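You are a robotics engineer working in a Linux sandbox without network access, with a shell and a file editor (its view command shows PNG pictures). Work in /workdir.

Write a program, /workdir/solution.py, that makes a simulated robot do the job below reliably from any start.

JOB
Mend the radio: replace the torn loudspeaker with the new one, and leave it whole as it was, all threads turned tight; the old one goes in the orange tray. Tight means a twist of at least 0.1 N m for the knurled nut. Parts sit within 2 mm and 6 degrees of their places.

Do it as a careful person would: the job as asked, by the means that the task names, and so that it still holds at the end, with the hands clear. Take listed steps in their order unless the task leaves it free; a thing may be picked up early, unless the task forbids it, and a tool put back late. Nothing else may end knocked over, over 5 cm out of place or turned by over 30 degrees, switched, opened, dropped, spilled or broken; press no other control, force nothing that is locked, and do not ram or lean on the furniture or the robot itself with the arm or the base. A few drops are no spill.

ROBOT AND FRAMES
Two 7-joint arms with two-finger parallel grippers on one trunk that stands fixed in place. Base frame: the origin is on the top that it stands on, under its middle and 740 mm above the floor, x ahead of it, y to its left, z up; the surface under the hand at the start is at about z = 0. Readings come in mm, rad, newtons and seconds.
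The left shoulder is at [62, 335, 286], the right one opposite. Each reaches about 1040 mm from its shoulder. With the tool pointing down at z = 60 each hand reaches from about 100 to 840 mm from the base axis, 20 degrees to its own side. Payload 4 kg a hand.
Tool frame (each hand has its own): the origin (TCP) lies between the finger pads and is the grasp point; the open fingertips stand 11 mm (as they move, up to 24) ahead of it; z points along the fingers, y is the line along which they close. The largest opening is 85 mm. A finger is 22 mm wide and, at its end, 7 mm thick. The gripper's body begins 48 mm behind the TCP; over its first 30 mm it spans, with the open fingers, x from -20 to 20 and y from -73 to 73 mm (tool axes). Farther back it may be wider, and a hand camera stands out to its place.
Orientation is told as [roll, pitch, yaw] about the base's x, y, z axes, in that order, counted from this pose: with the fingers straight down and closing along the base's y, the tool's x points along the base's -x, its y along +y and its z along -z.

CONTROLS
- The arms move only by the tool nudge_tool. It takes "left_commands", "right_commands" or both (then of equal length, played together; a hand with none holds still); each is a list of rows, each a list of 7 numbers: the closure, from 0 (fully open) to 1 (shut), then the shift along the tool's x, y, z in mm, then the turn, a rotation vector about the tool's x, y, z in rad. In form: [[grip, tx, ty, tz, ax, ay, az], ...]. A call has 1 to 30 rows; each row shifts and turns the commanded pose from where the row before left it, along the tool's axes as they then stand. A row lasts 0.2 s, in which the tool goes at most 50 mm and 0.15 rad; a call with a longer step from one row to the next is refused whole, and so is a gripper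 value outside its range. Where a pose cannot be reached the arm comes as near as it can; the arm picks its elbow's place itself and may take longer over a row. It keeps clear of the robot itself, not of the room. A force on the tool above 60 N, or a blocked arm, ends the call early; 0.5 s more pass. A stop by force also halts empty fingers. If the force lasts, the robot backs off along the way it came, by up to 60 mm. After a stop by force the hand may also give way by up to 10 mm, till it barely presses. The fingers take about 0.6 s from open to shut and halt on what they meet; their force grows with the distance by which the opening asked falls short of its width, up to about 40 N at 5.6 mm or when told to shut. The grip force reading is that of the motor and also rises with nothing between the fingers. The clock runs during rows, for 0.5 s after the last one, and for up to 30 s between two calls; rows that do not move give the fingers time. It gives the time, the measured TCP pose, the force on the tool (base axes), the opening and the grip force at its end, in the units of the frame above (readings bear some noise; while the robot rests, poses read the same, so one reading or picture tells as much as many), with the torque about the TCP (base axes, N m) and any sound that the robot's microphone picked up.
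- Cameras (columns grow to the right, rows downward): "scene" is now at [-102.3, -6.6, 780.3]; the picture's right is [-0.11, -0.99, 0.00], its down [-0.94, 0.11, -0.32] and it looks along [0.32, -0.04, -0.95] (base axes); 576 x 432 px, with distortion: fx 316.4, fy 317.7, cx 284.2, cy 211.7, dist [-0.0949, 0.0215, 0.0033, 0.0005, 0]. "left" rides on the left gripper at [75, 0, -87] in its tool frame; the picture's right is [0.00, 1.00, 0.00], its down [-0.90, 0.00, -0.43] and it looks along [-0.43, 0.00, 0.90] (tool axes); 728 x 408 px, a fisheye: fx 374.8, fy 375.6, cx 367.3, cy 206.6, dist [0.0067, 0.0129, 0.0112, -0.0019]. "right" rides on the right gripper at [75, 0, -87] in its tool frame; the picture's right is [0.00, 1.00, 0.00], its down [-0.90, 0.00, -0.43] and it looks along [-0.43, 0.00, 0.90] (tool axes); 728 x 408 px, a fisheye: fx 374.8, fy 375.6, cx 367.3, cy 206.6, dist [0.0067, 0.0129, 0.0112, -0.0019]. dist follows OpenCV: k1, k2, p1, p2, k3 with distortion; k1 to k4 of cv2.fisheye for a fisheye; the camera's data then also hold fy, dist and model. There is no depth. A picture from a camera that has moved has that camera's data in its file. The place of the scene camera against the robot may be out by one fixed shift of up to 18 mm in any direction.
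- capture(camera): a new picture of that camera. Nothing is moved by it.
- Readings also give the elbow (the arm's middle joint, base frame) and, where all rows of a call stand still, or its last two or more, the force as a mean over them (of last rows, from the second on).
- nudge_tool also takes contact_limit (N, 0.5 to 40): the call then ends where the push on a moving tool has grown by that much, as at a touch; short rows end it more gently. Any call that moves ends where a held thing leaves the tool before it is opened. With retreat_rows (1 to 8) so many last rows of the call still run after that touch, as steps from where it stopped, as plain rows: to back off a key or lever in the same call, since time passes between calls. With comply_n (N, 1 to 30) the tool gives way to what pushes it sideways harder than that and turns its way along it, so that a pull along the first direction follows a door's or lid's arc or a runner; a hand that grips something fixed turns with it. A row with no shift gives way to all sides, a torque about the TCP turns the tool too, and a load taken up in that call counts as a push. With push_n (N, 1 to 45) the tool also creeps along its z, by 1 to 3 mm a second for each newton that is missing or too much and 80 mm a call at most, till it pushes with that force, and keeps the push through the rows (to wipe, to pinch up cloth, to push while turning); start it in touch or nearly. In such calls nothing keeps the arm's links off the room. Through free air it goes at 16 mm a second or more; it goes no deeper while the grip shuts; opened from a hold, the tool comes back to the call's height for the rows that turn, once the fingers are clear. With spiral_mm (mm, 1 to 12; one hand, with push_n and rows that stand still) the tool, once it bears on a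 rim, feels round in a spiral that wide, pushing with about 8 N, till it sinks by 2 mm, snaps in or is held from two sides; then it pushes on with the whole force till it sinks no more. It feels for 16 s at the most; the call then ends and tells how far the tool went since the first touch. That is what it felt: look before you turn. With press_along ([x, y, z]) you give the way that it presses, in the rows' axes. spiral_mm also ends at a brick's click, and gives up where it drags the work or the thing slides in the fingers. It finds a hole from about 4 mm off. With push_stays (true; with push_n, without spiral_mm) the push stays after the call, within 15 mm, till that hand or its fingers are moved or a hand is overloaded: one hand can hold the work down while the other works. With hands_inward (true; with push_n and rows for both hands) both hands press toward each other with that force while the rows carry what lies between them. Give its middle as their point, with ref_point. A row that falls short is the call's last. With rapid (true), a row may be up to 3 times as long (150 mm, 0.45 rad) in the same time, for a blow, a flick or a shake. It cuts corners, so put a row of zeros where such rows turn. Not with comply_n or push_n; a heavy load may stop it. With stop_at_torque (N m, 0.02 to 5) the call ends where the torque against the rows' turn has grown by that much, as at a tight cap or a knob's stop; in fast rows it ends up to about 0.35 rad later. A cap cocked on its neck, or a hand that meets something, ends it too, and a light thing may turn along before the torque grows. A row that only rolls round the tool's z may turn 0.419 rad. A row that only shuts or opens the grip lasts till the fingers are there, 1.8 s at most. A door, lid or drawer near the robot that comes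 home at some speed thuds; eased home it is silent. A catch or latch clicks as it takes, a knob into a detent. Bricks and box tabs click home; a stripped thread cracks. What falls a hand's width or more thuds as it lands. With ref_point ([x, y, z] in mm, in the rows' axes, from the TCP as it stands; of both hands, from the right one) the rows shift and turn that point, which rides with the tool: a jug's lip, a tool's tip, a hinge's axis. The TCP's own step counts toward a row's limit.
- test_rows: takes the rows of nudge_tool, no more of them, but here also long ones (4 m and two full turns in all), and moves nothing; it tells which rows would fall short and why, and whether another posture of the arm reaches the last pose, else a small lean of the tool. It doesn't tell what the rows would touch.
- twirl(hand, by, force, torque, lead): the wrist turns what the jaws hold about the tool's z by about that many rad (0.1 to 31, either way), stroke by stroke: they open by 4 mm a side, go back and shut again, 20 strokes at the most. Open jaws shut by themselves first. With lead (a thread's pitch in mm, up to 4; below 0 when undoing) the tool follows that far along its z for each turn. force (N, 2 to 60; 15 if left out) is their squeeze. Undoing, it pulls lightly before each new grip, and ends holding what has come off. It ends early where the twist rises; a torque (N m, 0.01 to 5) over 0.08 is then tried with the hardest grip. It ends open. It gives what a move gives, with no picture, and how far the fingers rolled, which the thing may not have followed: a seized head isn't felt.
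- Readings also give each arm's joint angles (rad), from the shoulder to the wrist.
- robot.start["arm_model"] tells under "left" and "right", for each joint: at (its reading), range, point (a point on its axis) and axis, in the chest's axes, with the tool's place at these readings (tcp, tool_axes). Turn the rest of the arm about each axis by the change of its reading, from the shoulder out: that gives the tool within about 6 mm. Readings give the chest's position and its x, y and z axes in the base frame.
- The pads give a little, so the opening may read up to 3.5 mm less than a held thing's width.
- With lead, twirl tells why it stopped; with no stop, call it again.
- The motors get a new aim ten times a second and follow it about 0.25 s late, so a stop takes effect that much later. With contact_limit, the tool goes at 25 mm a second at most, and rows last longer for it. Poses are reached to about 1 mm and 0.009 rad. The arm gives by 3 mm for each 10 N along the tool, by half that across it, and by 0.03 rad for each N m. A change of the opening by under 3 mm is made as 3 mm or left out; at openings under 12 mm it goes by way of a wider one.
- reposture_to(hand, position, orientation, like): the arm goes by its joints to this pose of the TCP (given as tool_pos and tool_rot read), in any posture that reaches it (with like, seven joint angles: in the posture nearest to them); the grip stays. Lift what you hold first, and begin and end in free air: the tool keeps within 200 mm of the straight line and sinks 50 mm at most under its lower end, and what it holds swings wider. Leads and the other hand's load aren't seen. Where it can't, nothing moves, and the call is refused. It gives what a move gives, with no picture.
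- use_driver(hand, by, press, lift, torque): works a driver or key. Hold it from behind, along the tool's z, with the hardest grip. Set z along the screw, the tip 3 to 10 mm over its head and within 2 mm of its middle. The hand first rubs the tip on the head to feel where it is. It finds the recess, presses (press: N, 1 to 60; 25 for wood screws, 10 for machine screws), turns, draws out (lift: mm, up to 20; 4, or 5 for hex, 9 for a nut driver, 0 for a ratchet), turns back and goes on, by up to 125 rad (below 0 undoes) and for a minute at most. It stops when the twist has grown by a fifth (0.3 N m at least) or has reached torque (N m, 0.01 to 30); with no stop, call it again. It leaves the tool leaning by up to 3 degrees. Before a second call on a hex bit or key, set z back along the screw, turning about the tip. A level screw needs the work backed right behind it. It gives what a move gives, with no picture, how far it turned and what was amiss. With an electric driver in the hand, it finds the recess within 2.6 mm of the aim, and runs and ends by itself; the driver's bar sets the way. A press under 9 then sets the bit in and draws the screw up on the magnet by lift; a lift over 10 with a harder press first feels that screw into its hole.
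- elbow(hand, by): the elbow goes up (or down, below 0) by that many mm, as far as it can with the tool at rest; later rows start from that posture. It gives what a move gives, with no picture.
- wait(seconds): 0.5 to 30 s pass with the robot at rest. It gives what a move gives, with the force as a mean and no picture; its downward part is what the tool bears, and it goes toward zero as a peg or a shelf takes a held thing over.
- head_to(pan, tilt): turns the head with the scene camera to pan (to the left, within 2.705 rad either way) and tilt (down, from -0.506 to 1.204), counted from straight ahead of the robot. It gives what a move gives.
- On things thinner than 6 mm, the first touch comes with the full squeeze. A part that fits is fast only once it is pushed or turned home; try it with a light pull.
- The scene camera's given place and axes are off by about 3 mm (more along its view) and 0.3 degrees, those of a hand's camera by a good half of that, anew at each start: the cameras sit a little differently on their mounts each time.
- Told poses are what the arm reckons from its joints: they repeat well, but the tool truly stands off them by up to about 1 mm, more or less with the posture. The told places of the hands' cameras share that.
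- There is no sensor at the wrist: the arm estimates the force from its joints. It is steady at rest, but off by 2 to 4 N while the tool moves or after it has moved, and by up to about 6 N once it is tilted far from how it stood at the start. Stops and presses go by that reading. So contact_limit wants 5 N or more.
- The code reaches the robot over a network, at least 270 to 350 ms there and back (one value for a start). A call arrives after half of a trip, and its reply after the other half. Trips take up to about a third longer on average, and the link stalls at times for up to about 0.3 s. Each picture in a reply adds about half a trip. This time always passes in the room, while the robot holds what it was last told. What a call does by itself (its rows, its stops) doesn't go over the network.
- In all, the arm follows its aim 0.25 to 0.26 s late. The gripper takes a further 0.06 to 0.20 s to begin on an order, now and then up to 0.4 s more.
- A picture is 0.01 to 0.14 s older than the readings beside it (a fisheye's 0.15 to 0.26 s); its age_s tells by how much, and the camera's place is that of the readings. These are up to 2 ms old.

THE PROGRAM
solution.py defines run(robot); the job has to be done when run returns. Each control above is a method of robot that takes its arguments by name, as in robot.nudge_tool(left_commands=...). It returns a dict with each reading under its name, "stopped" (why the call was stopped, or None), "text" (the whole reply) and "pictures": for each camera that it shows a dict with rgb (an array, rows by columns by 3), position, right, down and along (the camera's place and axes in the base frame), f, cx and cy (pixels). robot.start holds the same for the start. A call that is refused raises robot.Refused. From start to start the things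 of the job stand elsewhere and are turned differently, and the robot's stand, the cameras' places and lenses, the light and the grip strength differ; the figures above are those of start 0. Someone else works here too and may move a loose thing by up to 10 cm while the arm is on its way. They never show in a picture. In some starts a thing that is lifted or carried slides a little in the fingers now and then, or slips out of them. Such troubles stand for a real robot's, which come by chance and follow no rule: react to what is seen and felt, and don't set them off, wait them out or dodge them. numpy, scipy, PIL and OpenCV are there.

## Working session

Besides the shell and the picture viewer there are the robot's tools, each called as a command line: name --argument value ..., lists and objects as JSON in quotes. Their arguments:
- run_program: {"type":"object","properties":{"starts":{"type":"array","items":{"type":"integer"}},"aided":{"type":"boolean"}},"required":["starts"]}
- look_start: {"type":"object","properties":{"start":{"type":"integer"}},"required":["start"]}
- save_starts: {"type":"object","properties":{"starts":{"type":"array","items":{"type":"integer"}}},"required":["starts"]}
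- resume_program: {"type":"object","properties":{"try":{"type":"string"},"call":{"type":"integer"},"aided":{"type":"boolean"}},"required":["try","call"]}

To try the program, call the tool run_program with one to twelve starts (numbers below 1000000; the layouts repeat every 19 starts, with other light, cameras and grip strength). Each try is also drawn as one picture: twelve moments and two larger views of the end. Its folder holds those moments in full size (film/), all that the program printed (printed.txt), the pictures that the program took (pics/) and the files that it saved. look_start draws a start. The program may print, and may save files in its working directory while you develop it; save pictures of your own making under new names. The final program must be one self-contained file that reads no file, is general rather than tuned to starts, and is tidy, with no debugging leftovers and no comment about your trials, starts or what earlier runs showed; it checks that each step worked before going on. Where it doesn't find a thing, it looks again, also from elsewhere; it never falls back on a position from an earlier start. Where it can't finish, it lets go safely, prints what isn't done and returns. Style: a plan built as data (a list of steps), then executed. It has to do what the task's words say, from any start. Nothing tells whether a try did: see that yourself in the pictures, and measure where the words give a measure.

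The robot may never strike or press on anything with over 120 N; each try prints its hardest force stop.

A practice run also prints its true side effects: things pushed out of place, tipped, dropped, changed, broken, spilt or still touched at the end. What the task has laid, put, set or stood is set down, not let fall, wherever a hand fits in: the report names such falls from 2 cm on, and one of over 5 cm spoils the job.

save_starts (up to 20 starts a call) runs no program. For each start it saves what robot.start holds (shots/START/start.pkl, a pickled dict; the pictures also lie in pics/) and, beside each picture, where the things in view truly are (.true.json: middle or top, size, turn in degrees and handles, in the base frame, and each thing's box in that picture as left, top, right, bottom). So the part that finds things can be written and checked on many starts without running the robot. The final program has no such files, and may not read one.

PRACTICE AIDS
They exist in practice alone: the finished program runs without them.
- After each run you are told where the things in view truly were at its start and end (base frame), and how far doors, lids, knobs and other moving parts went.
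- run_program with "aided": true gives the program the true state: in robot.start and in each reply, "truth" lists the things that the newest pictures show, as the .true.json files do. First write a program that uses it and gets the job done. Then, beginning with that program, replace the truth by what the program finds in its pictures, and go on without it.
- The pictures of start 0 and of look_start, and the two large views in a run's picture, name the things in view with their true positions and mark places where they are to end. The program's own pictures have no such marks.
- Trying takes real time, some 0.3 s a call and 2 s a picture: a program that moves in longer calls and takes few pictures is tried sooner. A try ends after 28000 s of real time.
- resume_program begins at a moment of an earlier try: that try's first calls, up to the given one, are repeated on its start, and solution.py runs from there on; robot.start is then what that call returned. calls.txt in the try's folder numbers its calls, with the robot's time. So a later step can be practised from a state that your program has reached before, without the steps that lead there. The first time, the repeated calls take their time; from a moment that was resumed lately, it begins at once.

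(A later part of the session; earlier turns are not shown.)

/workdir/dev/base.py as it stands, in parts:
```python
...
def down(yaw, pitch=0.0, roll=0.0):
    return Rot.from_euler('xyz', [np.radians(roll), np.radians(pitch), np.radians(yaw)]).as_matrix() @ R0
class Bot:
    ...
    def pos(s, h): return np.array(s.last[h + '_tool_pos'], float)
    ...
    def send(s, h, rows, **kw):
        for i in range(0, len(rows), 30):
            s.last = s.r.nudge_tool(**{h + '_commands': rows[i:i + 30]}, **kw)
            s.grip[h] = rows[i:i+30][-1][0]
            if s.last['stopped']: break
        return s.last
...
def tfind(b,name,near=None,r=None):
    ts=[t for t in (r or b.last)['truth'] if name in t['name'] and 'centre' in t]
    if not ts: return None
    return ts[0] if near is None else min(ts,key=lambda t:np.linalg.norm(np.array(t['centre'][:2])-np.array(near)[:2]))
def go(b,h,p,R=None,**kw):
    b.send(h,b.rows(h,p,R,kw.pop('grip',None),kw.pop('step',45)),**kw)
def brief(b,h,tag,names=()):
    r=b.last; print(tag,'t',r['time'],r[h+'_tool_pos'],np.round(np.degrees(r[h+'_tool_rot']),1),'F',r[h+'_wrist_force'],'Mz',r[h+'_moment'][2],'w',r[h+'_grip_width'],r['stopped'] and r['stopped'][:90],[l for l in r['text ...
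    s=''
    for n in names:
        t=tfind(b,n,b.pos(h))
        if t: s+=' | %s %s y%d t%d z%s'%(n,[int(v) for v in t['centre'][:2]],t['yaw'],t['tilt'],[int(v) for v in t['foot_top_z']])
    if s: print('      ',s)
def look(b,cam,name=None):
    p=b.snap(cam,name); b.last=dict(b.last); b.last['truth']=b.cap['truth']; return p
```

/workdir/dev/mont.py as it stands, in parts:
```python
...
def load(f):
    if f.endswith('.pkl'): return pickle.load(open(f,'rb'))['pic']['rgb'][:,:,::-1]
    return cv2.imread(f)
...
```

resume_program --try "015_start0" --call 262 --aided true

```text
start 0: the program ran to its end; ended at 671 s after 31 calls; force stops 1, the hardest at 70 N; side effects: pr case is still touched; picture: runs/016_start0/film.png
truly, at the start (base frame, mm): radio case middle [195.0, -25.0, 29.0], turned -87.0 degrees; new loudspeaker middle [163.0, 142.0, 12.0], turned -171.0 degrees; speaker grille middle [195.0, -25.0, 34.0], turned -87.0 degrees; radio front panel middle [195.0, -25.0, 29.0], turned -87.0 degrees; knurled nut middle [191.0, 45.0, 40.0], turned -87.0 degrees; radio knob middle [191.0, 45.0, 56.0], turned -87.0 degrees; knurled nut middle [198.0, -95.0, 40.0], turned -87.0 degrees; radio knob middle [198.0, -95.0, 56.0], turned -87.0 degrees; orange tray top [80.0, -190.0, 4.0], turned -90.0 degrees; leaflet middle [351.0, 28.0, 133.0], turned -87.0 degrees; orange tray middle [80.0, -190.0, 13.0], turned -90.0 degrees
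truly, at the end (base frame, mm): radio case middle [131.0, 7.0, 29.0], turned -138.0 degrees; clamp ring middle [96.0, 120.0, 2.0], turned -83.0 degrees; speaker grille middle [131.0, 6.0, 33.0], turned -136.0 degrees; radio front panel middle [131.0, 7.0, 29.0], turned -138.0 degrees; knurled nut middle [184.0, 54.0, 40.0], turned -53.0 degrees; radio knob middle [113.0, 66.0, 8.0], turned -143.0 degrees; knurled nut middle [171.0, -150.0, 4.0], turned 47.0 degrees; radio knob middle [62.0, 14.0, 8.0], turned 48.0 degrees; torn loudspeaker middle [133.0, 203.0, 17.0], turned -75.0 degrees; orange tray top [80.0, -190.0, 4.0], turned -90.0 degrees; leaflet middle [351.0, 28.0, 133.0], turned -87.0 degrees; orange tray middle [80.0, -190.0, 13.0], turned -90.0 degrees
 -0.1 152.9] F [-1.7, 0.3, -1.1] Mz -0.03 w 31.2 the twist at the wrist rose to the torque asked for []
        | nut [185, 43] y-55 t0 z[36, 44] | case [131, -1] y-141 t0 z[0, 58]
touch t 639.3 [96.6, 120.5, 19.7] [  0.1  -0.2 -83.3] F [-0.9, -0.4, 0.0] Mz 0.2 w 56.1 stopped in row 7 (right hand): the force on the tool changed by as much as was asked; the  []
        | ring [96, 121] y-83 t0 z[0, 4]
shut t 641.6 [96.2, 122.0, 21.2] [  0.   -0.1 -83.2] F [0.1, -0.9, 5.4] Mz 0.01 w 50.4 None []
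        | ring [96, 121] y-83 t0 z[0, 4]
up t 643.1 [95.8, 119.5, 47.5] [  0.    0.  -83.2] F [-0.4, 0.5, -0.8] Mz -0.04 w 50.4 None []
        | ring [96, 119] y-83 t0 z[27, 31]
touch t 646.8 [96.2, 120.9, 21.0] [  0.   -0.1 -83.2] F [-1.2, -0.3, 0.0] Mz 0.19 w 50.4 stopped in row 7 (right hand): the force on the tool changed by as much as was asked; the  []
        | ring [96, 120] y-83 t0 z[0, 4]
shut t 655.8 [126.1, 49.9, 59.1] [   0.8    0.3 -151.8] F [-2.5, 3.0, 9.8] Mz 0.18 w 0.0 None []
        | knob [113, 66] y-143 t0 z[0, 16]
above t 659.3 [182.7, 53.1, 100.7] [  0.1   0.1 -87.8] F [-1.3, -0.6, -0.4] Mz 0.18 w 0.0 None []
        | knob [113, 66] y-143 t0 z[0, 16] | nut [183, 53] y-53 t0 z[36, 44] | case [131, 6] y-138 t0 z[0, 58]
on t 663.2 [182.9, 52.8, 81.9] [  0.1   0.1 -88. ] F [-1.1, 0.4, 0.3] Mz 0.09 w 0.0 stopped in row 12 (right hand): the force on the tool changed by as much as was asked; the []
        | knob [113, 66] y-143 t0 z[0, 16] | nut [183, 53] y-53 t0 z[36, 44] | case [131, 6] y-138 t0 z[0, 58]
push 10 t 665.2 [182.9, 52.9, 81.7] [  0.1   0.1 -88. ] F [-2.0, -2.6, 11.2] Mz 0.08 w 0.0 None []
        | knob [113, 66] y-143 t0 z[0, 16] | nut [183, 53] y-53 t0 z[36, 44] | case [131, 6] y-138 t0 z[0, 58]
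['stops so far: 1, the hardest at 70 N']
push 20 t 667.3 [183.0, 53.1, 81.6] [  0.2   0.2 -88. ] F [-2.6, -4.7, 20.2] Mz 0.09 w 0.0 None []
        | knob [113, 66] y-143 t0 z[0, 16] | nut [183, 53] y-53 t0 z[36, 44] | case [131, 7] y-138 t0 z[0, 58]
['stops so far: 1, the hardest at 70 N']
push 30 t 669.3 [183.2, 53.5, 81.6] [  0.2   0.2 -88. ] F [-3.3, -7.3, 29.3] Mz 0.09 w 0.0 None []
        | knob [113, 66] y-143 t0 z[0, 16] | nut [184, 54] y-53 t0 z[36, 44] | case [131, 7] y-138 t0 z[0, 58]
['stops so far: 1, the hardest at 70 N']
pull t 670.8 [183.1, 53.4, 81.7] [  0.2   0.1 -88. ] F [-2.3, -2.3, 11.8] Mz 0.04 w 0.0 None []
        | knob [113, 66] y-143 t0 z[0, 16] | nut [184, 54] y-53 t0 z[36, 44] | case [131, 7] y-138 t0 z[0, 58]
```

```bash
cd /workdir; head -8 runs/016_start0/printed.txt | cut -c1-600; tail -33 runs/016_start0/calls.txt | head -8
```

```text
stroke t 593.9 [184.6, 44.4, 61.9] [  0.2   0.3 -83.2] F [-0.1, -0.3, -0.9] Mz -0.08 w 27.9 None []
        | nut [185, 44] y-110 t0 z[37, 45] | case [187, -26] y-89 t0 z[0, 58]
['fingers rolled: 4.992', 'strokes: 3']
twirl t 616.0 [185.0, 43.0, 61.3] [ -0.3  -0.2 170.7] F [-0.7, -0.2, -0.4] Mz -0.06 w 31.2 None []
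        | nut [185, 43] y-36 t0 z[36, 44] | case [129, 1] y-143 t0 z[0, 58]
['fingers rolled: 0.035', 'strokes: 2', 'stopped: the twist at the wrist rose to the torque asked for']
twirl t 628.2 [185.4, 42.7, 61.3] [ -0.2  -0.1 152.9] F [-1.7, 0.3, -1.1] Mz -0.03 w 31.2 the twist at the wrist rose to the torque asked for []
        | nut [185, 43] y-55 t0 z[36, 44] | case [131, -1] y-141 t0 z[0, 58]
261 586.1 s nudge_tool
262 587.4 s nudge_tool
263 588.6 s nudge_tool
264 593.9 s nudge_tool
265 616.0 s twirl
266 628.2 s twirl
267 628.5 s capture
268 629.8 s nudge_tool
```

```bash
cd /workdir; python - <<'E'
import pickle,cv2,numpy as np
ims=[]
for s in (0,3,7,9,12,15,16,17,18):
    st=pickle.load(open(f'shots/{s}/start.pkl','rb'))
    im=np.ascontiguousarray(st['pictures']['scene']['rgb'][:,:,::-1]); cv2.putText(im,str(s),(5,20),0,0.7,(0,255,0),2); ims.append(im)
cv2.imwrite('/tmp/m1.png',np.vstack([np.hstack(ims[i:i+3]) for i in (0,3,6)]))
import json
for s in range(19):
    st=pickle.load(open(f'shots/{s}/start.pkl','rb'))
    T=json.load(open(f'shots/{s}/pics/000_scene.true.json'))['things']
    d={}
    for t in T:
        if 'centre' in t: d[t['name']]=t
    f=lambda n:(tuple(int(v) for v in d[n]['centre'][:2])+(int(d[n]['yaw']),)) if n in d else None
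    print(s,'radio',f('radio case'),'new',f('new loudspeaker'),'tray',f('orange tray'),'leaf',f('leaflet'),'L',np.round(st['left_tool_pos']),'R',np.round(st['right_tool_pos']),np.round(st['head pan, tilt'],2), [n for n in d if n not in ('radio case','new loudspeaker','orange tray','leaflet','speaker grille','radio front panel','knurled nut','radio knob')])
E
```

```text
0 radio (195, -25, -87) new (163, 142, -171) tray (80, -190, -90) leaf (351, 28, -87) L [375.  32. 337.] R [ 319. -199.  251.] [-0.11  1.25] []
1 radio (103, 25, -85) new (106, 203, -56) tray (148, -211, 174) leaf (363, 12, -80) L [430. 162. 327.] R [ 491. -234.  262.] [0.17 1.2 ] []
2 radio (140, 35, -118) new (6, 217, 106) tray None leaf (350, 33, -94) L [397. 232. 349.] R [ 442. -125.  285.] [-0.35  1.2 ] []
3 radio (157, 90, -75) new (218, 275, -76) tray (157, -94, -85) leaf (371, 50, -89) L [477. 407. 304.] R [375. -36. 295.] [0.09 1.04] []
4 radio (160, 61, -130) new (152, 230, 125) tray (130, -190, -90) leaf (393, -94, -88) L [471. 272. 293.] R [ 441. -131.  307.] [0.19 1.2 ] []
5 radio (193, 72, -88) new (45, 96, 38) tray (181, -195, 73) leaf (374, -44, -86) L [390. 243. 301.] R [374. -44. 310.] [-0.15  1.13] []
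6 radio (162, 120, -93) new (64, 100, 42) tray (130, -140, -90) leaf (362, -12, -92) L [435. 466. 302.] R [374.  41. 257.] [0.2  1.25] []
7 radio (107, -19, 81) new (-2, -156, 120) tray None leaf None L [481. 254. 305.] R [ 429. -165.  320.] [-0.37  1.2 ] []
8 radio (180, -14, -75) new (135, 177, 63) tray (130, -190, -90) leaf (364, -37, -90) L [373.  44. 326.] R [ 415. -350.  273.] [0.13 1.22] []
9 radio (233, 89, 96) new (-1, 126, 167) tray (120, 190, 90) leaf None L [430. 400. 340.] R [374.  36. 340.] [0.18 1.23] []
10 radio (140, 70, -111) new (145, 265, 3) tray (130, -140, -90) leaf (374, 38, -99) L [477. 407. 338.] R [376.  -6. 240.] [0.28 1.2 ] []
11 radio (149, 77, -125) new (167, 300, 23) tray (130, -140, -90) leaf (378, 47, -85) L [437. 324. 320.] R [376. -21. 303.] [0.03 1.25] []
12 radio (189, 172, -111) new (67, 242, -84) tray (157, -85, -27) leaf (396, -32, -82) L [304. 450. 271.] R [374.  40. 320.] [0.22 1.21] []
13 radio (206, 46, -97) new (127, 201, -62) tray (130, -140, -90) leaf (393, -33, -87) L [421. 185. 332.] R [ 447. -108.  294.] [0.53 1.2 ] []
14 radio (169, 136, -84) new (63, 186, -156) tray (131, -97, -173) leaf (378, -17, -97) L [420. 476. 281.] R [373.  51. 249.] [0.42 1.2 ] []
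15 radio (43, 162, -84) new (195, 171, 59) tray (183, 58, -6) leaf (406, -8, -89) L [255. 383. 329.] R [376.  17. 299.] [0.4  1.25] []
16 radio (178, -55, 64) new (28, -117, 51) tray None leaf None L [438. 142. 336.] R [ 448. -308.  271.] [0.01 1.22] []
17 radio (185, 80, -29) new (109, 209, 151) tray None leaf (405, 27, -89) L [483. 366. 283.] R [454. -77. 338.] [0.24 1.11] []
18 radio (147, 66, 68) new (19, -107, -81) tray (1, 148, 120) leaf None L [235. 293. 284.] R [375.  31. 340.] [0.07 1.25] []
```

View /tmp/m1.png

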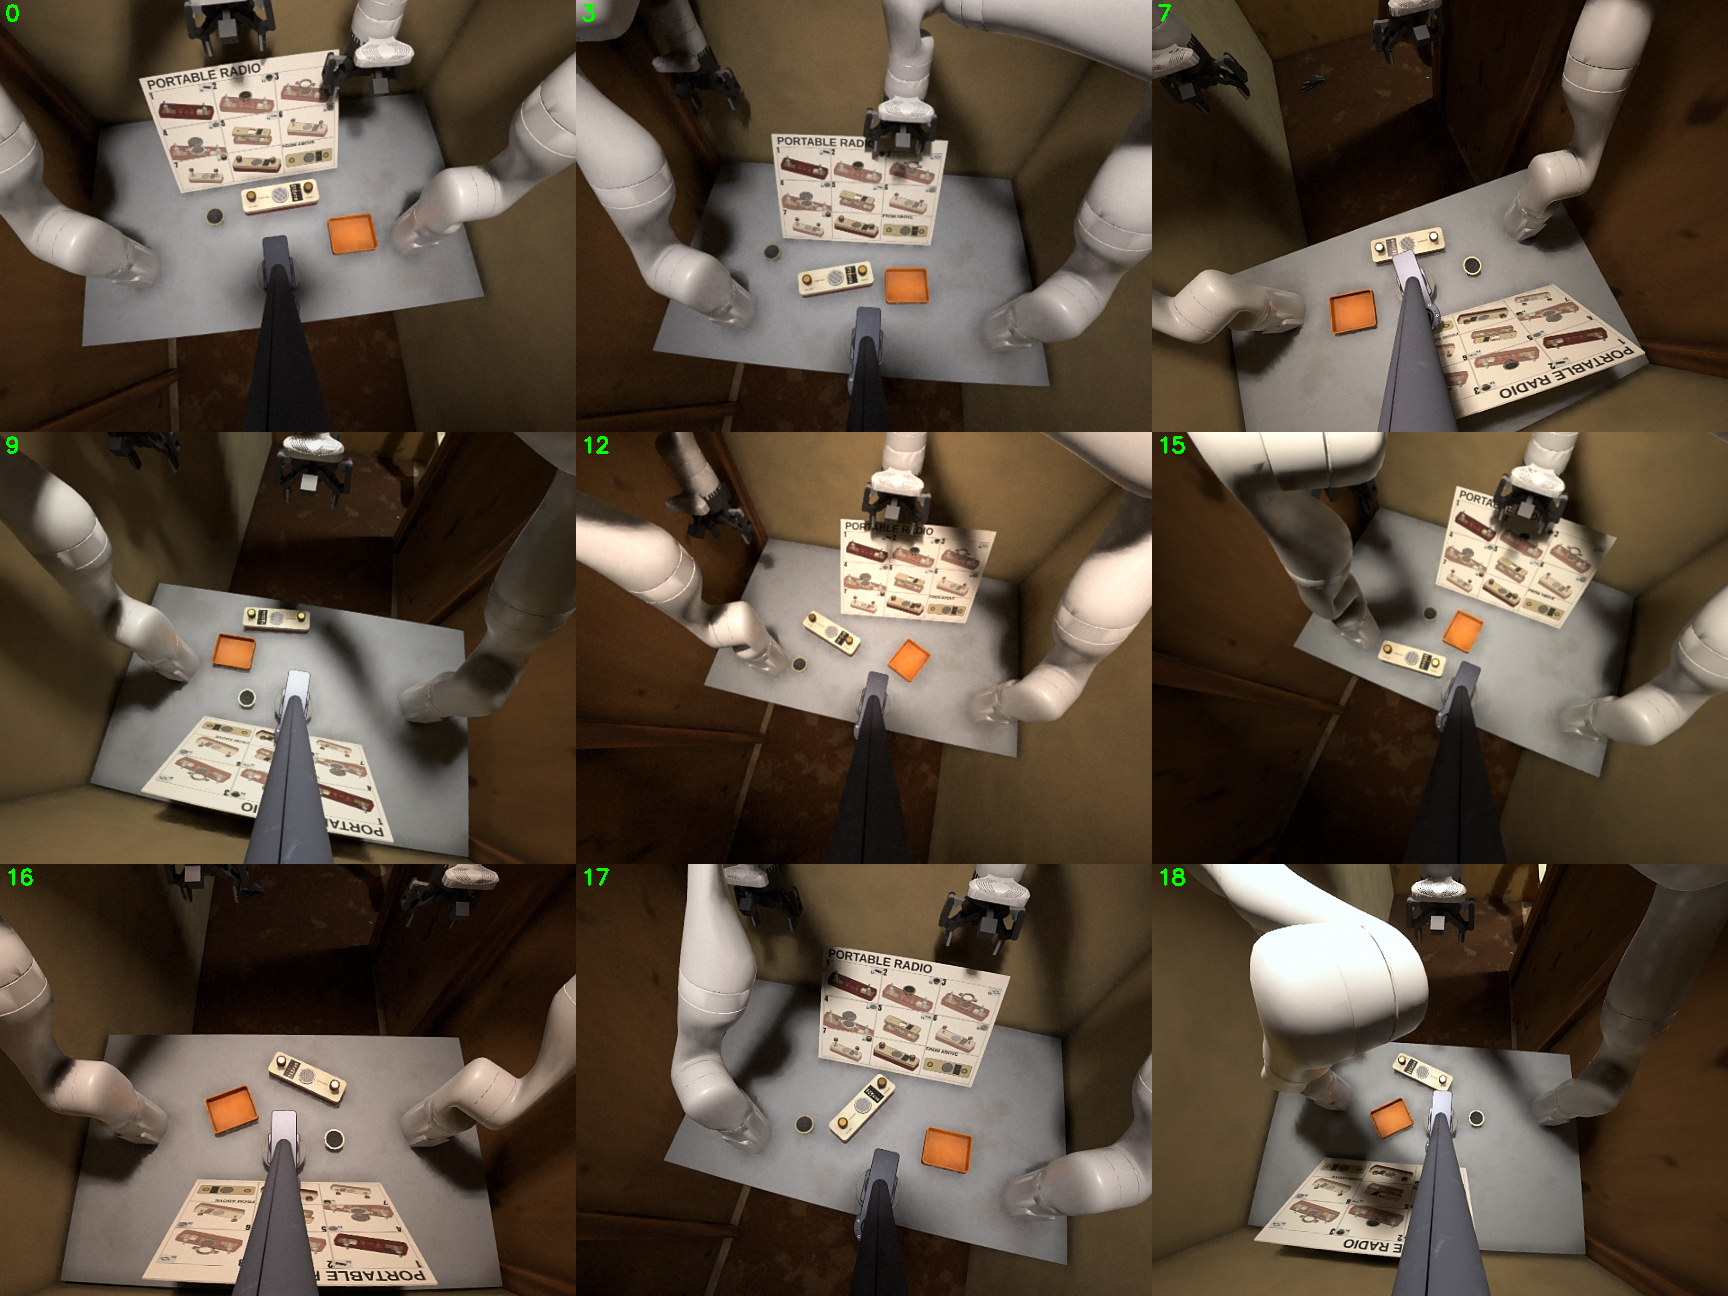

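```bash
cd /workdir; python - <<'E'
import pickle,numpy as np
np.set_printoptions(precision=3,suppress=True,linewidth=160)
for s in (0,7):
    st=pickle.load(open(f'shots/{s}/start.pkl','rb'))
    print(st.keys())
    am=st['arm_model']
    print(am.keys())
    for h in ('left','right'):
        print(h, am[h] if s==0 and h=='left' else '')
    print(st['chest position'],st['chest axes'])
E
grep -c " q \[" runs/*/printed.txt
```

```text
dict_keys(['stopped', 'text', 'time', 'left_tool_pos', 'left_tool_rot', 'left_wrist_force', 'left_moment', 'left_grip_width', 'left_gripper_force', 'left_joint angles', 'left_elbow', 'right_tool_pos', 'right_tool_rot', 'right_wrist_force', 'right_moment', 'right_grip_width', 'right_gripper_force', 'right_joint angles', 'right_elbow', 'chest position', 'chest axes', 'head pan, tilt', 'pictures', 'arm_model'])
dict_keys(['left', 'right'])
left {'at': [0.45396, 0.32777, -0.43337, 1.39818, 0.13648, 1.44461, 2.25793], 'range': [[-3.05433, 3.05433], [-2.19911, 2.19911], [-3.05433, 3.05433], [0.03491, 2.53073], [-3.05433, 3.05433], [-2.04204, 2.04204], [-3.05433, 3.05433]], 'point': [[60.0, 330.0, -128.3], [62.4, 334.8, 0.0], [126.0, 310.9, 199.2], [182.1, 277.1, 399.3], [308.4, 113.1, 374.0], [374.9, 31.7, 360.8], [374.8, 31.5, 193.3]], 'axis': [[0.0, 0.0, -1.0], [0.4385, 0.8987, 0.0], [0.2894, -0.1412, 0.9468], [0.7553, 0.6413, -0.1352], [0.629, -0.7672, -0.1252], [0.7733, 0.6341, -0.0002], [0.0002, -0.0006, -1.0]], 'slides': [False, False, False, False, False, False, False], 'tcp': [374.8, 31.4, 51.3], 'tool_axes': [[-1.0, 0.0003, -0.0002], [0.0003, 1.0, -0.0006], [0.0002, -0.0006, -1.0]]}
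right 
[0.1, -0.1, 285.7] [[1.0, 0.0, 0.0], [0.0, 1.0, 0.0], [0.0, 0.0, 1.0]]
dict_keys(['stopped', 'text', 'time', 'left_tool_pos', 'left_tool_rot', 'left_wrist_force', 'left_moment', 'left_grip_width', 'left_gripper_force', 'left_joint angles', 'left_elbow', 'right_tool_pos', 'right_tool_rot', 'right_wrist_force', 'right_moment', 'right_grip_width', 'right_gripper_force', 'right_joint angles', 'right_elbow', 'chest position', 'chest axes', 'head pan, tilt', 'pictures', 'arm_model'])
dict_keys(['left', 'right'])
left 
right 
[-0.1, -0.0, 285.7] [[1.0, 0.0, 0.0], [0.0, 1.0, 0.0], [0.0, 0.0, 1.0]]
runs/003_start5/printed.txt:13
runs/004_start8/printed.txt:0
runs/005_start0/printed.txt:0
runs/006_start0/printed.txt:11
runs/007_start0/printed.txt:7
runs/008_start0/printed.txt:22
runs/009_start0/printed.txt:31
runs/010_start0/printed.txt:21
runs/011_start0/printed.txt:12
runs/012_start0/printed.txt:48
runs/013_start0/printed.txt:0
runs/014_start0/printed.txt:0
runs/015_start0/printed.txt:0
runs/016_start0/printed.txt:0
```

```bash
cd /workdir; cat > dev/kin0.py <<'E'
import pickle,re,numpy as np
from scipy.spatial.transform import Rotation as Rot
np.set_printoptions(precision=2,suppress=True,linewidth=170)
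R0=np.diag([-1.,1,-1])
class Arm:
    def __init__(s,m,chest):
        s.q0=np.array(m['at']); s.p=np.array(m['point'])+chest; s.a=np.array(m['axis']); s.a/=np.linalg.norm(s.a,axis=1)[:,None]
        s.tcp=np.array(m['tcp'])+chest; s.R=np.array(m['tool_axes']).T; s.rng=np.array(m['range'])
    def fk(s,q):
        R=np.eye(3); t=np.zeros(3); P=[];A=[]
        for i in range(7):
            p=R@s.p[i]+t; a=R@s.a[i]; P.append(p); A.append(a)
            Ri=Rot.from_rotvec(a*(q[i]-s.q0[i])).as_matrix(); R=Ri@R; t=Ri@(t-p)+p
        return np.array(P),np.array(A),R@s.tcp+t,R@s.R
    def jac(s,q):
        P,A,p,R=s.fk(q); return np.vstack([np.cross(A,p-P).T/1000,A.T]),p,R,P
def logs(run):
    out=[]
    for l in open(f'runs/{run}/printed.txt'):
        m=re.match(r'(.*?)(left|right) t ([\d.]+) pos \[(.*?)\] rot \[(.*?)\].* q \[(.*?)\] e \[(.*?)\]',l)
        if m:
            f=lambda s:np.array([float(v) for v in s.replace(',',' ').split()])
            out.append((m[1].strip(),m[2],float(m[3]),f(m[4]),Rot.from_euler('xyz',f(m[5]),degrees=True).as_matrix()@R0,f(m[6]),f(m[7])))
    return out
def sim(arm,q,p1,R1,W=np.ones(7),n=20):
    _,_,p0,Ra=arm.fk(q); rv=Rot.from_matrix(R1@Ra.T).as_rotvec(); q=q.copy()
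    for k in range(1,n+1):
        pt=p0+(p1-p0)*k/n; Rt=Rot.from_rotvec(rv*k/n).as_matrix()@Ra
        for it in range(3):
            J,p,R,P=arm.jac(q); e=np.r_[(pt-p)/1000,Rot.from_matrix(Rt@R.T).as_rotvec()]
            Wi=np.diag(1/W); q+=Wi@J.T@np.linalg.solve(J@Wi@J.T+1e-6*np.eye(6),e)
    return q
if __name__=='__main__':
    st=pickle.load(open('shots/0/start.pkl','rb'))
    arms={h:Arm(st['arm_model'][h],np.array(st['chest position'])) for h in ('left','right')}
    for run in ('012_start0','009_start0','008_start0'):
        L=logs(run); last={}
        for tag,h,t,p,R,q,e in L:
            if h in last:
                q0=last[h][5]; 
                if np.abs(q-q0).max()>0.15 and t-last[h][2]<8:
                    qs=sim(arms[h],q0,p,R); P,_,pp,_=arms[h].fk(q)
                    print(run[:3],h[0],t,'fkerr',np.round(np.linalg.norm(pp-p),1),'dq',q-q0,'err',qs-q,'elb',np.round(arms[h].fk(qs)[0][3]-e))
            last[h]=(tag,h,t,p,R,q,e)
E
python dev/kin0.py
```

```text
012 l 171.1 fkerr 2.5 dq [ 0.26 -0.13  0.39  0.01 -0.36 -0.15  0.37] err [-0.26  0.12 -0.39 -0.01  0.35  0.16 -0.37] elb [ 69.  23. -28.]
012 l 182.1 fkerr 3.6 dq [-0.23  0.09 -0.33 -0.01  0.28  0.12 -0.29] err [ 0.22 -0.09  0.32  0.01 -0.29 -0.11  0.3 ] elb [-55. -18.  20.]
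012 l 190.0 fkerr 1.2 dq [ 0.85 -0.14  0.84 -0.05 -0.6  -0.12 -2.57] err [-0.   -0.   -0.    0.    0.01  0.    0.  ] elb [ 1. -0. -0.]
012 l 191.3 fkerr 2.7 dq [ 0.03  0.2   0.04  0.07  0.03 -0.27 -0.02] err [ 0.01 -0.   -0.    0.    0.    0.   -0.01] elb [-0.  0. -1.]
012 l 195.4 fkerr 2.1 dq [-0.03 -0.21 -0.03 -0.06 -0.03  0.27  0.03] err [-0.    0.   -0.   -0.    0.    0.   -0.01] elb [-0.  0.  0.]
012 l 199.7 fkerr 2.7 dq [-0.38  0.24 -0.4  -0.37  0.33  0.22  1.4 ] err [-0.    0.   -0.01  0.    0.    0.   -0.01] elb [-0. -0.  0.]
012 l 203.0 fkerr 3.1 dq [-0.23  0.13 -0.41 -0.01  0.32  0.13  1.28] err [-0.    0.   -0.    0.    0.01  0.01 -0.  ] elb [ 0. -0. -0.]
012 l 296.3 fkerr 1.6 dq [ 0.16 -0.19  0.36  0.   -0.29 -0.2  -1.32] err [-0.01  0.   -0.01 -0.    0.    0.   -0.01] elb [ 1.  0. -0.]
012 l 299.4 fkerr 5.7 dq [ 0.33 -0.04  0.39 -0.15 -0.31 -0.03 -1.2 ] err [-0.   -0.   -0.01 -0.    0.01 -0.   -0.01] elb [ 2. -0. -0.]
012 l 300.8 fkerr 4.3 dq [ 0.04  0.13  0.05  0.05  0.08 -0.19 -0.07] err [ 0.   -0.01  0.02  0.   -0.01 -0.    0.01] elb [-2. -1.  1.]
012 l 305.3 fkerr 3.7 dq [-0.04 -0.14 -0.06 -0.05 -0.08  0.19  0.06] err [-0.    0.01 -0.01 -0.    0.01  0.   -0.  ] elb [ 1.  0. -1.]
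012 l 307.9 fkerr 2.5 dq [-0.59 -0.7  -0.09  0.45 -0.37  0.17  0.65] err [ 0.01 -0.    0.02 -0.    0.    0.   -0.  ] elb [ 0. -0. -1.]
012 l 310.9 fkerr 1.4 dq [-0.35 -0.15  0.63 -0.11  0.03  0.26  0.97] err [ 0.    0.    0.01 -0.   -0.   -0.    0.  ] elb [ 0.  0. -1.]
012 r 315.9 fkerr 1.2 dq [ 0.15  0.28  0.04  0.17  0.21 -0.42 -0.21] err [ 0.   -0.    0.01  0.   -0.01 -0.    0.  ] elb [-1.  0.  0.]
012 r 317.7 fkerr 3.2 dq [ 0.11  0.19  0.12  0.08  0.15 -0.26 -0.1 ] err [ 0.   -0.01  0.   -0.   -0.    0.    0.  ] elb [-1.  0.  0.]
012 r 325.2 fkerr 6.0 dq [-0.09 -0.13 -0.1  -0.05 -0.1   0.19  0.1 ] err [-0.   -0.   -0.01 -0.01 -0.   -0.   -0.  ] elb [-0. -0. -0.]
012 r 327.4 fkerr 1.3 dq [-0.39 -0.16 -0.04  0.27 -0.06 -0.14  0.35] err [ 0.01 -0.    0.   -0.   -0.    0.    0.01] elb [-0.  1.  0.]
012 r 330.6 fkerr 2.8 dq [-0.28  0.02  0.5  -0.08 -0.25  0.03 -0.69] err [ 0.01 -0.    0.   -0.   -0.   -0.    0.  ] elb [ 0. -0.  0.]
012 r 333.2 fkerr 2.9 dq [-0.03  0.28 -0.02  0.07 -0.02 -0.33  0.02] err [ 0.01 -0.01 -0.    0.   -0.    0.    0.  ] elb [ 0.  0. -0.]
012 r 337.9 fkerr 2.2 dq [ 0.02 -0.28  0.01 -0.08  0.01  0.35 -0.01] err [-0.   -0.01  0.   -0.    0.    0.01 -0.  ] elb [-0. -1. -0.]
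012 r 340.3 fkerr 0.9 dq [ 0.42 -0.04 -0.34  0.08  0.19 -0.02  0.13] err [ 0.  0.  0. -0.  0.  0.  0.] elb [ 0.  0. -0.]
012 r 342.3 fkerr 2.4 dq [ 0.27  0.25 -0.1  -0.27  0.2   0.07  0.08] err [ 0.    0.    0.01 -0.   -0.01 -0.    0.  ] elb [-0. -0. -0.]
012 r 345.9 fkerr 0.7 dq [-0.35  0.13 -0.42 -0.01  0.37  0.13  1.21] err [ 0.    0.    0.   -0.   -0.    0.01 -0.  ] elb [-0.  0.  0.]
009 l 40.7 fkerr 2.3 dq [ 0.13  0.21  0.16  0.08  0.13 -0.3  -0.11] err [-0.01  0.   -0.01 -0.    0.   -0.   -0.  ] elb [ 1. -0.  0.]
009 l 45.8 fkerr 2.6 dq [-0.17 -0.3  -0.19 -0.11 -0.17  0.41  0.16] err [-0.01  0.   -0.01  0.    0.    0.    0.  ] elb [ 1. -0. -0.]
009 l 48.2 fkerr 1.4 dq [ 0.09  0.11  0.3  -0.14 -0.13  0.02 -0.73] err [-0.   -0.   -0.01 -0.    0.   -0.   -0.01] elb [1. 1. 0.]
009 l 49.7 fkerr 2.7 dq [ 0.    0.13  0.01  0.07 -0.01 -0.21  0.01] err [-0.01  0.   -0.   -0.    0.01  0.   -0.01] elb [ 1.  0. -0.]
009 r 49.7 fkerr 1.9 dq [ 0.11  0.13  0.1   0.06  0.12 -0.18 -0.11] err [-0.01  0.   -0.01 -0.   -0.   -0.    0.  ] elb [ 1. -0. -0.]
009 r 60.2 fkerr 1.9 dq [-0.08 -0.13 -0.09 -0.08 -0.12  0.21  0.11] err [-0.   -0.   -0.01  0.    0.    0.   -0.  ] elb [ 1. -0. -0.]
009 r 65.5 fkerr 3.9 dq [ 0.07  0.11 -0.3   0.01  0.25 -0.02  0.65] err [-0.01 -0.   -0.    0.    0.01  0.   -0.  ] elb [ 1.  0. -0.]
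009 r 66.8 fkerr 1.5 dq [ 0.33  0.13  0.38  0.11  0.31 -0.32 -0.31] err [-0.01  0.   -0.02  0.    0.03  0.01 -0.02] elb [ 3. -0. -1.]
009 r 71.1 fkerr 4.4 dq [-0.35 -0.24 -0.39 -0.09 -0.39  0.34  0.37] err [-0.    0.   -0.01 -0.01  0.01 -0.   -0.01] elb [ 1. -0. -0.]
009 r 74.0 fkerr 0.5 dq [-0.61 -0.56  0.68 -0.31 -0.42  0.77  1.6 ] err [-0.01  0.   -0.    0.   -0.    0.    0.  ] elb [-1.  1.  0.]
009 l 78.1 fkerr 2.9 dq [ 0.16  0.16  0.17  0.08  0.18 -0.23 -0.17] err [-0.   -0.    0.    0.    0.01 -0.   -0.01] elb [-0.  0.  0.]
008 l 7.3 fkerr 4.5 dq [ 0.36  0.32  0.15  0.22  0.1  -0.53 -2.2 ] err [ 0.    0.01 -0.01 -0.01 -0.    0.   -0.  ] elb [0. 0. 0.]
008 r 7.3 fkerr 2.4 dq [ 0.43  0.34  0.11  0.23  0.27 -0.5  -2.42] err [-0.03  0.   -0.04 -0.    0.01  0.01 -0.01] elb [ 3. -2. -1.]
008 l 9.1 fkerr 4.4 dq [ 0.14  0.02  0.16  0.02 -0.07 -0.04 -0.53] err [-0.01 -0.   -0.01 -0.   -0.   -0.01 -0.  ] elb [ 1.  0. -0.]
008 r 9.1 fkerr 2.6 dq [ 0.03 -0.06  0.1   0.08 -0.2  -0.17 -0.38] err [-0.01 -0.   -0.02  0.    0.    0.   -0.01] elb [ 1. -1. -0.]
008 r 11.9 fkerr 2.7 dq [ 0.18  0.15  0.06 -0.06  0.16 -0.09 -0.25] err [ 0.03 -0.    0.04  0.01 -0.04 -0.    0.04] elb [-4.  2.  1.]
008 r 12.9 fkerr 4.4 dq [ 0.09  0.1   0.11  0.05  0.06 -0.16 -0.05] err [-0.    0.   -0.01  0.    0.    0.   -0.  ] elb [ 1. -1. -0.]
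008 l 14.2 fkerr 1.9 dq [ 0.01  0.12  0.01  0.05  0.   -0.18  0.  ] err [-0.   -0.   -0.01  0.    0.   -0.   -0.01] elb [1. 1. 0.]
```

```bash
cd /workdir; cat > dev/e14.py <<'E'
def txt(r): return [l for l in r['text'].split('\n') if not l.startswith(('left', 'right', 'time', 'chest', 'head', 'pictures'))]
def line(b,h,tag):
    n=tfind(b,'nut',b.pos(h)); c=tfind(b,'case'); r=b.last
    print(tag,r['time'],r[h+'_tool_pos'],'yaw %.1f'%np.degrees(r[h+'_tool_rot'][2]),'Fz',r[h+'_wrist_force'][2],'Mz',r[h+'_moment'][2],'w',r[h+'_grip_width'],'nut',n['yaw'],n['foot_top_z'][0],'case',c['yaw'],txt(r))
def run(robot):
    b = Bot(robot); b.grip={'left':1-36/85,'right':1-28/85}
    h='right'; o=1-28/85
    b.send(h,[[o,0,0,0,0,0,-0.2]]*2)
    b.send(h,[[1,0,0,0,0,0,0]]+[[1,0,0,0,0,0,0.4]]*10+[[o,0,0,0,0,0,0]]+[[o,0,0,0,0,0,-0.4]]*8); line(b,h,'stroke')
    p=b.pos(h); go(b,h,[p[0],p[1],63.5])
    b.send(h,[[1,0,0,0,0,0,0]]); line(b,h,'shut')
    b.send(h,[[1,0,0,0,0,0,0.05]]*3,push_n=18); line(b,h,'pre')
    for k in range(3):
        b.send(h,[[1,0,0,0,0,0,0.08]]*25,push_n=18,stop_at_torque=0.2); line(b,h,'turn')
        if b.last['stopped']: break
    b.last=robot.wait(seconds=1); line(b,h,'wait')
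    b.send(h,[[o,0,0,0,0,0,0]]); b.last=robot.wait(seconds=1); line(b,h,'open')
    p=b.pos(h); go(b,h,[p[0],p[1],63.5]); b.send(h,[[1,0,0,0,0,0,0]]); line(b,h,'shut')
    for k in range(8):
        b.send(h,[[1,0,0,0,0,0,0.04]]*2+[[1,0,0,0,0,0,0]]*3,push_n=25); line(b,h,'more')
    b.send(h,[[o,0,0,0,0,0,0]]); line(b,h,'open')
    p=b.pos(h); go(b,h,[p[0],p[1],100],grip=1-30/85); go(b,h,[p[0],p[1],100],down(-100))
    go(b,h,[125,49,100],down(-152),grip=1-36/85); look(b,h); c=tfind(b,'knob',[125,49])['centre']
    go(b,h,[c[0],c[1],26]); go(b,h,b.pos(h),grip=1); brief(b,h,'shut',['knob']); go(b,h,[c[0],c[1],100])
    c=tfind(b,'nut',[184,44])['centre']
    go(b,h,[c[0],c[1],100],down(-88)); look(b,h,'d3'); brief(b,h,'above',['knob','nut','case'])
    go(b,h,[c[0],c[1],66],step=2,contact_limit=5); brief(b,h,'on',['knob','nut','case'])
    for f in (10,20,30):
        b.send(h,[[1,0,0,0,0,0,0]]*6,push_n=f); brief(b,h,'push %d'%f,['knob','nut','case']); print(txt(b.last))
    b.send(h,[[1,0,0,-3,0,0,0]]*5); brief(b,h,'pull',['knob','nut','case'])
E
cat dev/base.py dev/e14.py > solution.py
```

```text
(no output)
```

resume_program --try "015_start0" --call 262 --aided true

```text
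start 0: the program ran to its end; ended at 652 s after 34 calls; force stops 0; side effects: pr knob0 is still touched; picture: runs/017_start0/film.png
truly, at the start (base frame, mm): radio case middle [195.0, -25.0, 29.0], turned -87.0 degrees; new loudspeaker middle [163.0, 142.0, 12.0], turned -171.0 degrees; speaker grille middle [195.0, -25.0, 34.0], turned -87.0 degrees; radio front panel middle [195.0, -25.0, 29.0], turned -87.0 degrees; knurled nut middle [191.0, 45.0, 40.0], turned -87.0 degrees; radio knob middle [191.0, 45.0, 56.0], turned -87.0 degrees; knurled nut middle [198.0, -95.0, 40.0], turned -87.0 degrees; radio knob middle [198.0, -95.0, 56.0], turned -87.0 degrees; orange tray top [80.0, -190.0, 4.0], turned -90.0 degrees; leaflet middle [351.0, 28.0, 133.0], turned -87.0 degrees; orange tray middle [80.0, -190.0, 13.0], turned -90.0 degrees
truly, at the end (base frame, mm): radio case middle [186.0, -24.0, 29.0], turned -89.0 degrees; clamp ring middle [96.0, 121.0, 2.0], turned -83.0 degrees; speaker grille middle [186.0, -24.0, 33.0], turned -89.0 degrees; radio front panel middle [186.0, -24.0, 30.0], turned -89.0 degrees; knurled nut middle [185.0, 46.0, 41.0], turned 102.0 degrees; radio knob middle [185.0, 46.0, 57.0], turned -88.0 degrees; knurled nut middle [171.0, -150.0, 4.0], turned 47.0 degrees; radio knob middle [128.0, -55.0, 8.0], turned -15.0 degrees; torn loudspeaker middle [133.0, 203.0, 17.0], turned -75.0 degrees; orange tray top [80.0, -190.0, 4.0], turned -90.0 degrees; leaflet middle [351.0, 28.0, 133.0], turned -87.0 degrees; orange tray middle [80.0, -190.0, 13.0], turned -90.0 degrees
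1 Mz 0.15 w 27.9 nut 157.0 36.0 case -89.0 []
shut 610.5 [184.9, 44.7, 63.8] yaw -86.1 Fz -0.3 Mz 0.1 w 20.5 nut 157.0 36.0 case -89.0 []
more 612.3 [185.0, 46.1, 60.2] yaw -90.2 Fz 21.4 Mz 0.19 w 18.7 nut 134.0 36.0 case -89.0 []
more 614.2 [185.2, 46.3, 60.2] yaw -95.1 Fz 24.6 Mz 0.18 w 18.7 nut 129.0 36.0 case -89.0 []
more 616.0 [185.4, 46.3, 60.1] yaw -99.5 Fz 26.0 Mz 0.11 w 18.7 nut 125.0 36.0 case -89.0 []
more 617.9 [185.7, 46.2, 60.0] yaw -104.0 Fz 25.4 Mz 0.1 w 18.7 nut 120.0 36.0 case -89.0 []
more 619.7 [185.8, 46.4, 60.0] yaw -108.8 Fz 24.8 Mz 0.16 w 18.7 nut 115.0 36.0 case -89.0 []
more 621.6 [186.0, 46.5, 60.0] yaw -113.1 Fz 24.0 Mz 0.14 w 18.7 nut 111.0 36.0 case -89.0 []
more 623.4 [186.1, 46.5, 59.9] yaw -117.9 Fz 23.9 Mz 0.21 w 18.7 nut 107.0 36.0 case -89.0 []
more 625.2 [186.2, 46.5, 59.9] yaw -122.3 Fz 26.1 Mz 0.16 w 18.7 nut 102.0 36.0 case -89.0 []
open 627.1 [186.1, 46.5, 59.8] yaw -122.4 Fz -1.0 Mz 0.06 w 27.9 nut 102.0 36.0 case -89.0 []
shut t 635.6 [125.5, 47.7, 25.7] [  -0.1    0.1 -151.8] F [-0.9, 0.6, -0.9] Mz 0.12 w 23.5 None []
        | knob [126, 48] y-152 t0 z[0, 16]
above t 639.3 [185.2, 45.9, 99.6] [ -0.2  -0.1 -88. ] F [-2.0, 0.3, -1.0] Mz -0.1 w 23.5 None []
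        | knob [185, 46] y-88 t0 z[74, 90] | nut [185, 46] y102 t0 z[36, 44] | case [186, -24] y-89 t0 z[0, 58]
on t 643.5 [185.4, 45.7, 74.8] [ -0.2  -0.2 -88.1] F [-0.7, 0.3, 0.6] Mz 0.17 w 23.5 stopped in row 14 (right hand): the force on the tool changed by as much as was asked; the []
        | knob [185, 46] y-88 t0 z[49, 65] | nut [185, 46] y102 t0 z[36, 44] | case [186, -24] y-89 t0 z[0, 58]
push 10 t 645.5 [185.5, 45.9, 74.6] [ -0.1   0.  -88.1] F [-1.1, -0.5, 9.0] Mz 0.17 w 23.5 None []
        | knob [186, 47] y-88 t0 z[49, 65] | nut [185, 46] y102 t0 z[36, 44] | case [186, -24] y-89 t0 z[0, 58]
[]
push 20 t 647.6 [185.6, 46.0, 73.3] [ -0.1  -0.1 -88.1] F [-1.8, -4.8, 20.7] Mz 0.18 w 23.5 None ['heard: snap']
        | knob [185, 47] y-88 t0 z[48, 64] | nut [185, 47] y102 t0 z[36, 44] | case [186, -23] y-89 t0 z[0, 58]
['heard: snap']
push 30 t 649.7 [185.6, 46.2, 73.2] [  0.    0.1 -88.1] F [-2.5, -5.8, 29.3] Mz 0.18 w 23.5 None []
        | knob [185, 47] y-88 t0 z[48, 64] | nut [185, 47] y102 t0 z[36, 44] | case [186, -23] y-89 t0 z[0, 58]
[]
pull t 651.5 [185.2, 45.7, 74.0] [ -0.1   0.  -88.2] F [-0.6, 0.1, -3.8] Mz 0.15 w 23.5 None []
        | knob [185, 46] y-88 t0 z[48, 65] | nut [185, 46] y102 t0 z[37, 45] | case [186, -24] y-89 t0 z[0, 59]
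```

```bash
cd /workdir; head -17 runs/017_start0/printed.txt | cut -c1-260
```

```text
stroke 595.6 [185.3, 43.9, 62.2] yaw -37.2 Fz -0.5 Mz 0.04 w 27.9 nut -155.0 36.0 case -89.0 []
shut 598.1 [184.2, 44.0, 63.2] yaw -37.5 Fz -0.5 Mz 0.0 w 20.5 nut -155.0 36.0 case -89.0 []
pre 599.5 [184.7, 44.4, 63.1] yaw -45.8 Fz 19.7 Mz 0.0 w 20.5 nut -163.0 36.0 case -89.0 []
turn 603.1 [184.7, 44.6, 62.8] yaw -86.1 Fz -0.7 Mz 0.16 w 20.5 nut 157.0 36.0 case -89.0 ['stopped in row 10 (right hand): the torque grew by the amount asked; the commanded pose is now the measured one']
wait 604.9 [184.7, 44.6, 62.8] yaw -86.1 Fz -0.9 Mz 0.17 w 20.5 nut 157.0 36.0 case -89.0 []
open 608.0 [184.7, 44.7, 62.8] yaw -86.1 Fz -1.1 Mz 0.15 w 27.9 nut 157.0 36.0 case -89.0 []
shut 610.5 [184.9, 44.7, 63.8] yaw -86.1 Fz -0.3 Mz 0.1 w 20.5 nut 157.0 36.0 case -89.0 []
more 612.3 [185.0, 46.1, 60.2] yaw -90.2 Fz 21.4 Mz 0.19 w 18.7 nut 134.0 36.0 case -89.0 []
more 614.2 [185.2, 46.3, 60.2] yaw -95.1 Fz 24.6 Mz 0.18 w 18.7 nut 129.0 36.0 case -89.0 []
more 616.0 [185.4, 46.3, 60.1] yaw -99.5 Fz 26.0 Mz 0.11 w 18.7 nut 125.0 36.0 case -89.0 []
more 617.9 [185.7, 46.2, 60.0] yaw -104.0 Fz 25.4 Mz 0.1 w 18.7 nut 120.0 36.0 case -89.0 []
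more 619.7 [185.8, 46.4, 60.0] yaw -108.8 Fz 24.8 Mz 0.16 w 18.7 nut 115.0 36.0 case -89.0 []
more 621.6 [186.0, 46.5, 60.0] yaw -113.1 Fz 24.0 Mz 0.14 w 18.7 nut 111.0 36.0 case -89.0 []
more 623.4 [186.1, 46.5, 59.9] yaw -117.9 Fz 23.9 Mz 0.21 w 18.7 nut 107.0 36.0 case -89.0 []
more 625.2 [186.2, 46.5, 59.9] yaw -122.3 Fz 26.1 Mz 0.16 w 18.7 nut 102.0 36.0 case -89.0 []
open 627.1 [186.1, 46.5, 59.8] yaw -122.4 Fz -1.0 Mz 0.06 w 27.9 nut 102.0 36.0 case -89.0 []
shut t 635.6 [125.5, 47.7, 25.7] [  -0.1    0.1 -151.8] F [-0.9, 0.6, -0.9] Mz 0.12 w 23.5 None []
```

```bash
cd /workdir; grep -n " 627.1 s" runs/017_start0/calls.txt; cat > dev/e15.py <<'E'
def txt(r): return [l for l in r['text'].split('\n') if not l.startswith(('left', 'right', 'time', 'chest', 'head', 'pictures'))]
def line(b,h,tag):
    n=tfind(b,'nut',b.pos(h)); c=tfind(b,'case'); r=b.last
    print(tag,r['time'],r[h+'_tool_pos'],'yaw %.1f'%np.degrees(r[h+'_tool_rot'][2]),'Fz',r[h+'_wrist_force'][2],'Mz',r[h+'_moment'][2],'w',r[h+'_grip_width'],'rel',(n['yaw']-c['yaw'])%360,n['foot_top_z'][0],'case',c['yaw'],txt(r))
def run(robot):
    b = Bot(robot); b.grip={'left':1-36/85,'right':1-28/85}
    h='right'; o=1-28/85
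    p=b.pos(h); go(b,h,[p[0]-0.6,p[1],63.0],down(-122.4+90)); look(b,h)
    b.send(h,[[1,0,0,0,0,0,0]]); line(b,h,'shut')
    b.send(h,[[1,0,0,0,0,0,0.25]]*4); line(b,h,'pre')
    for k in range(30):
        b.send(h,[[1,0,0,0,0,0,0.04]]*2+[[1,0,0,0,0,0,0]]*2,push_n=20); line(b,h,'more')
    b.send(h,[[o,0,0,0,0,0,0]]); line(b,h,'open')
E
cat dev/base.py dev/e15.py > solution.py
```

```text
282:282 627.1 s nudge_tool
```

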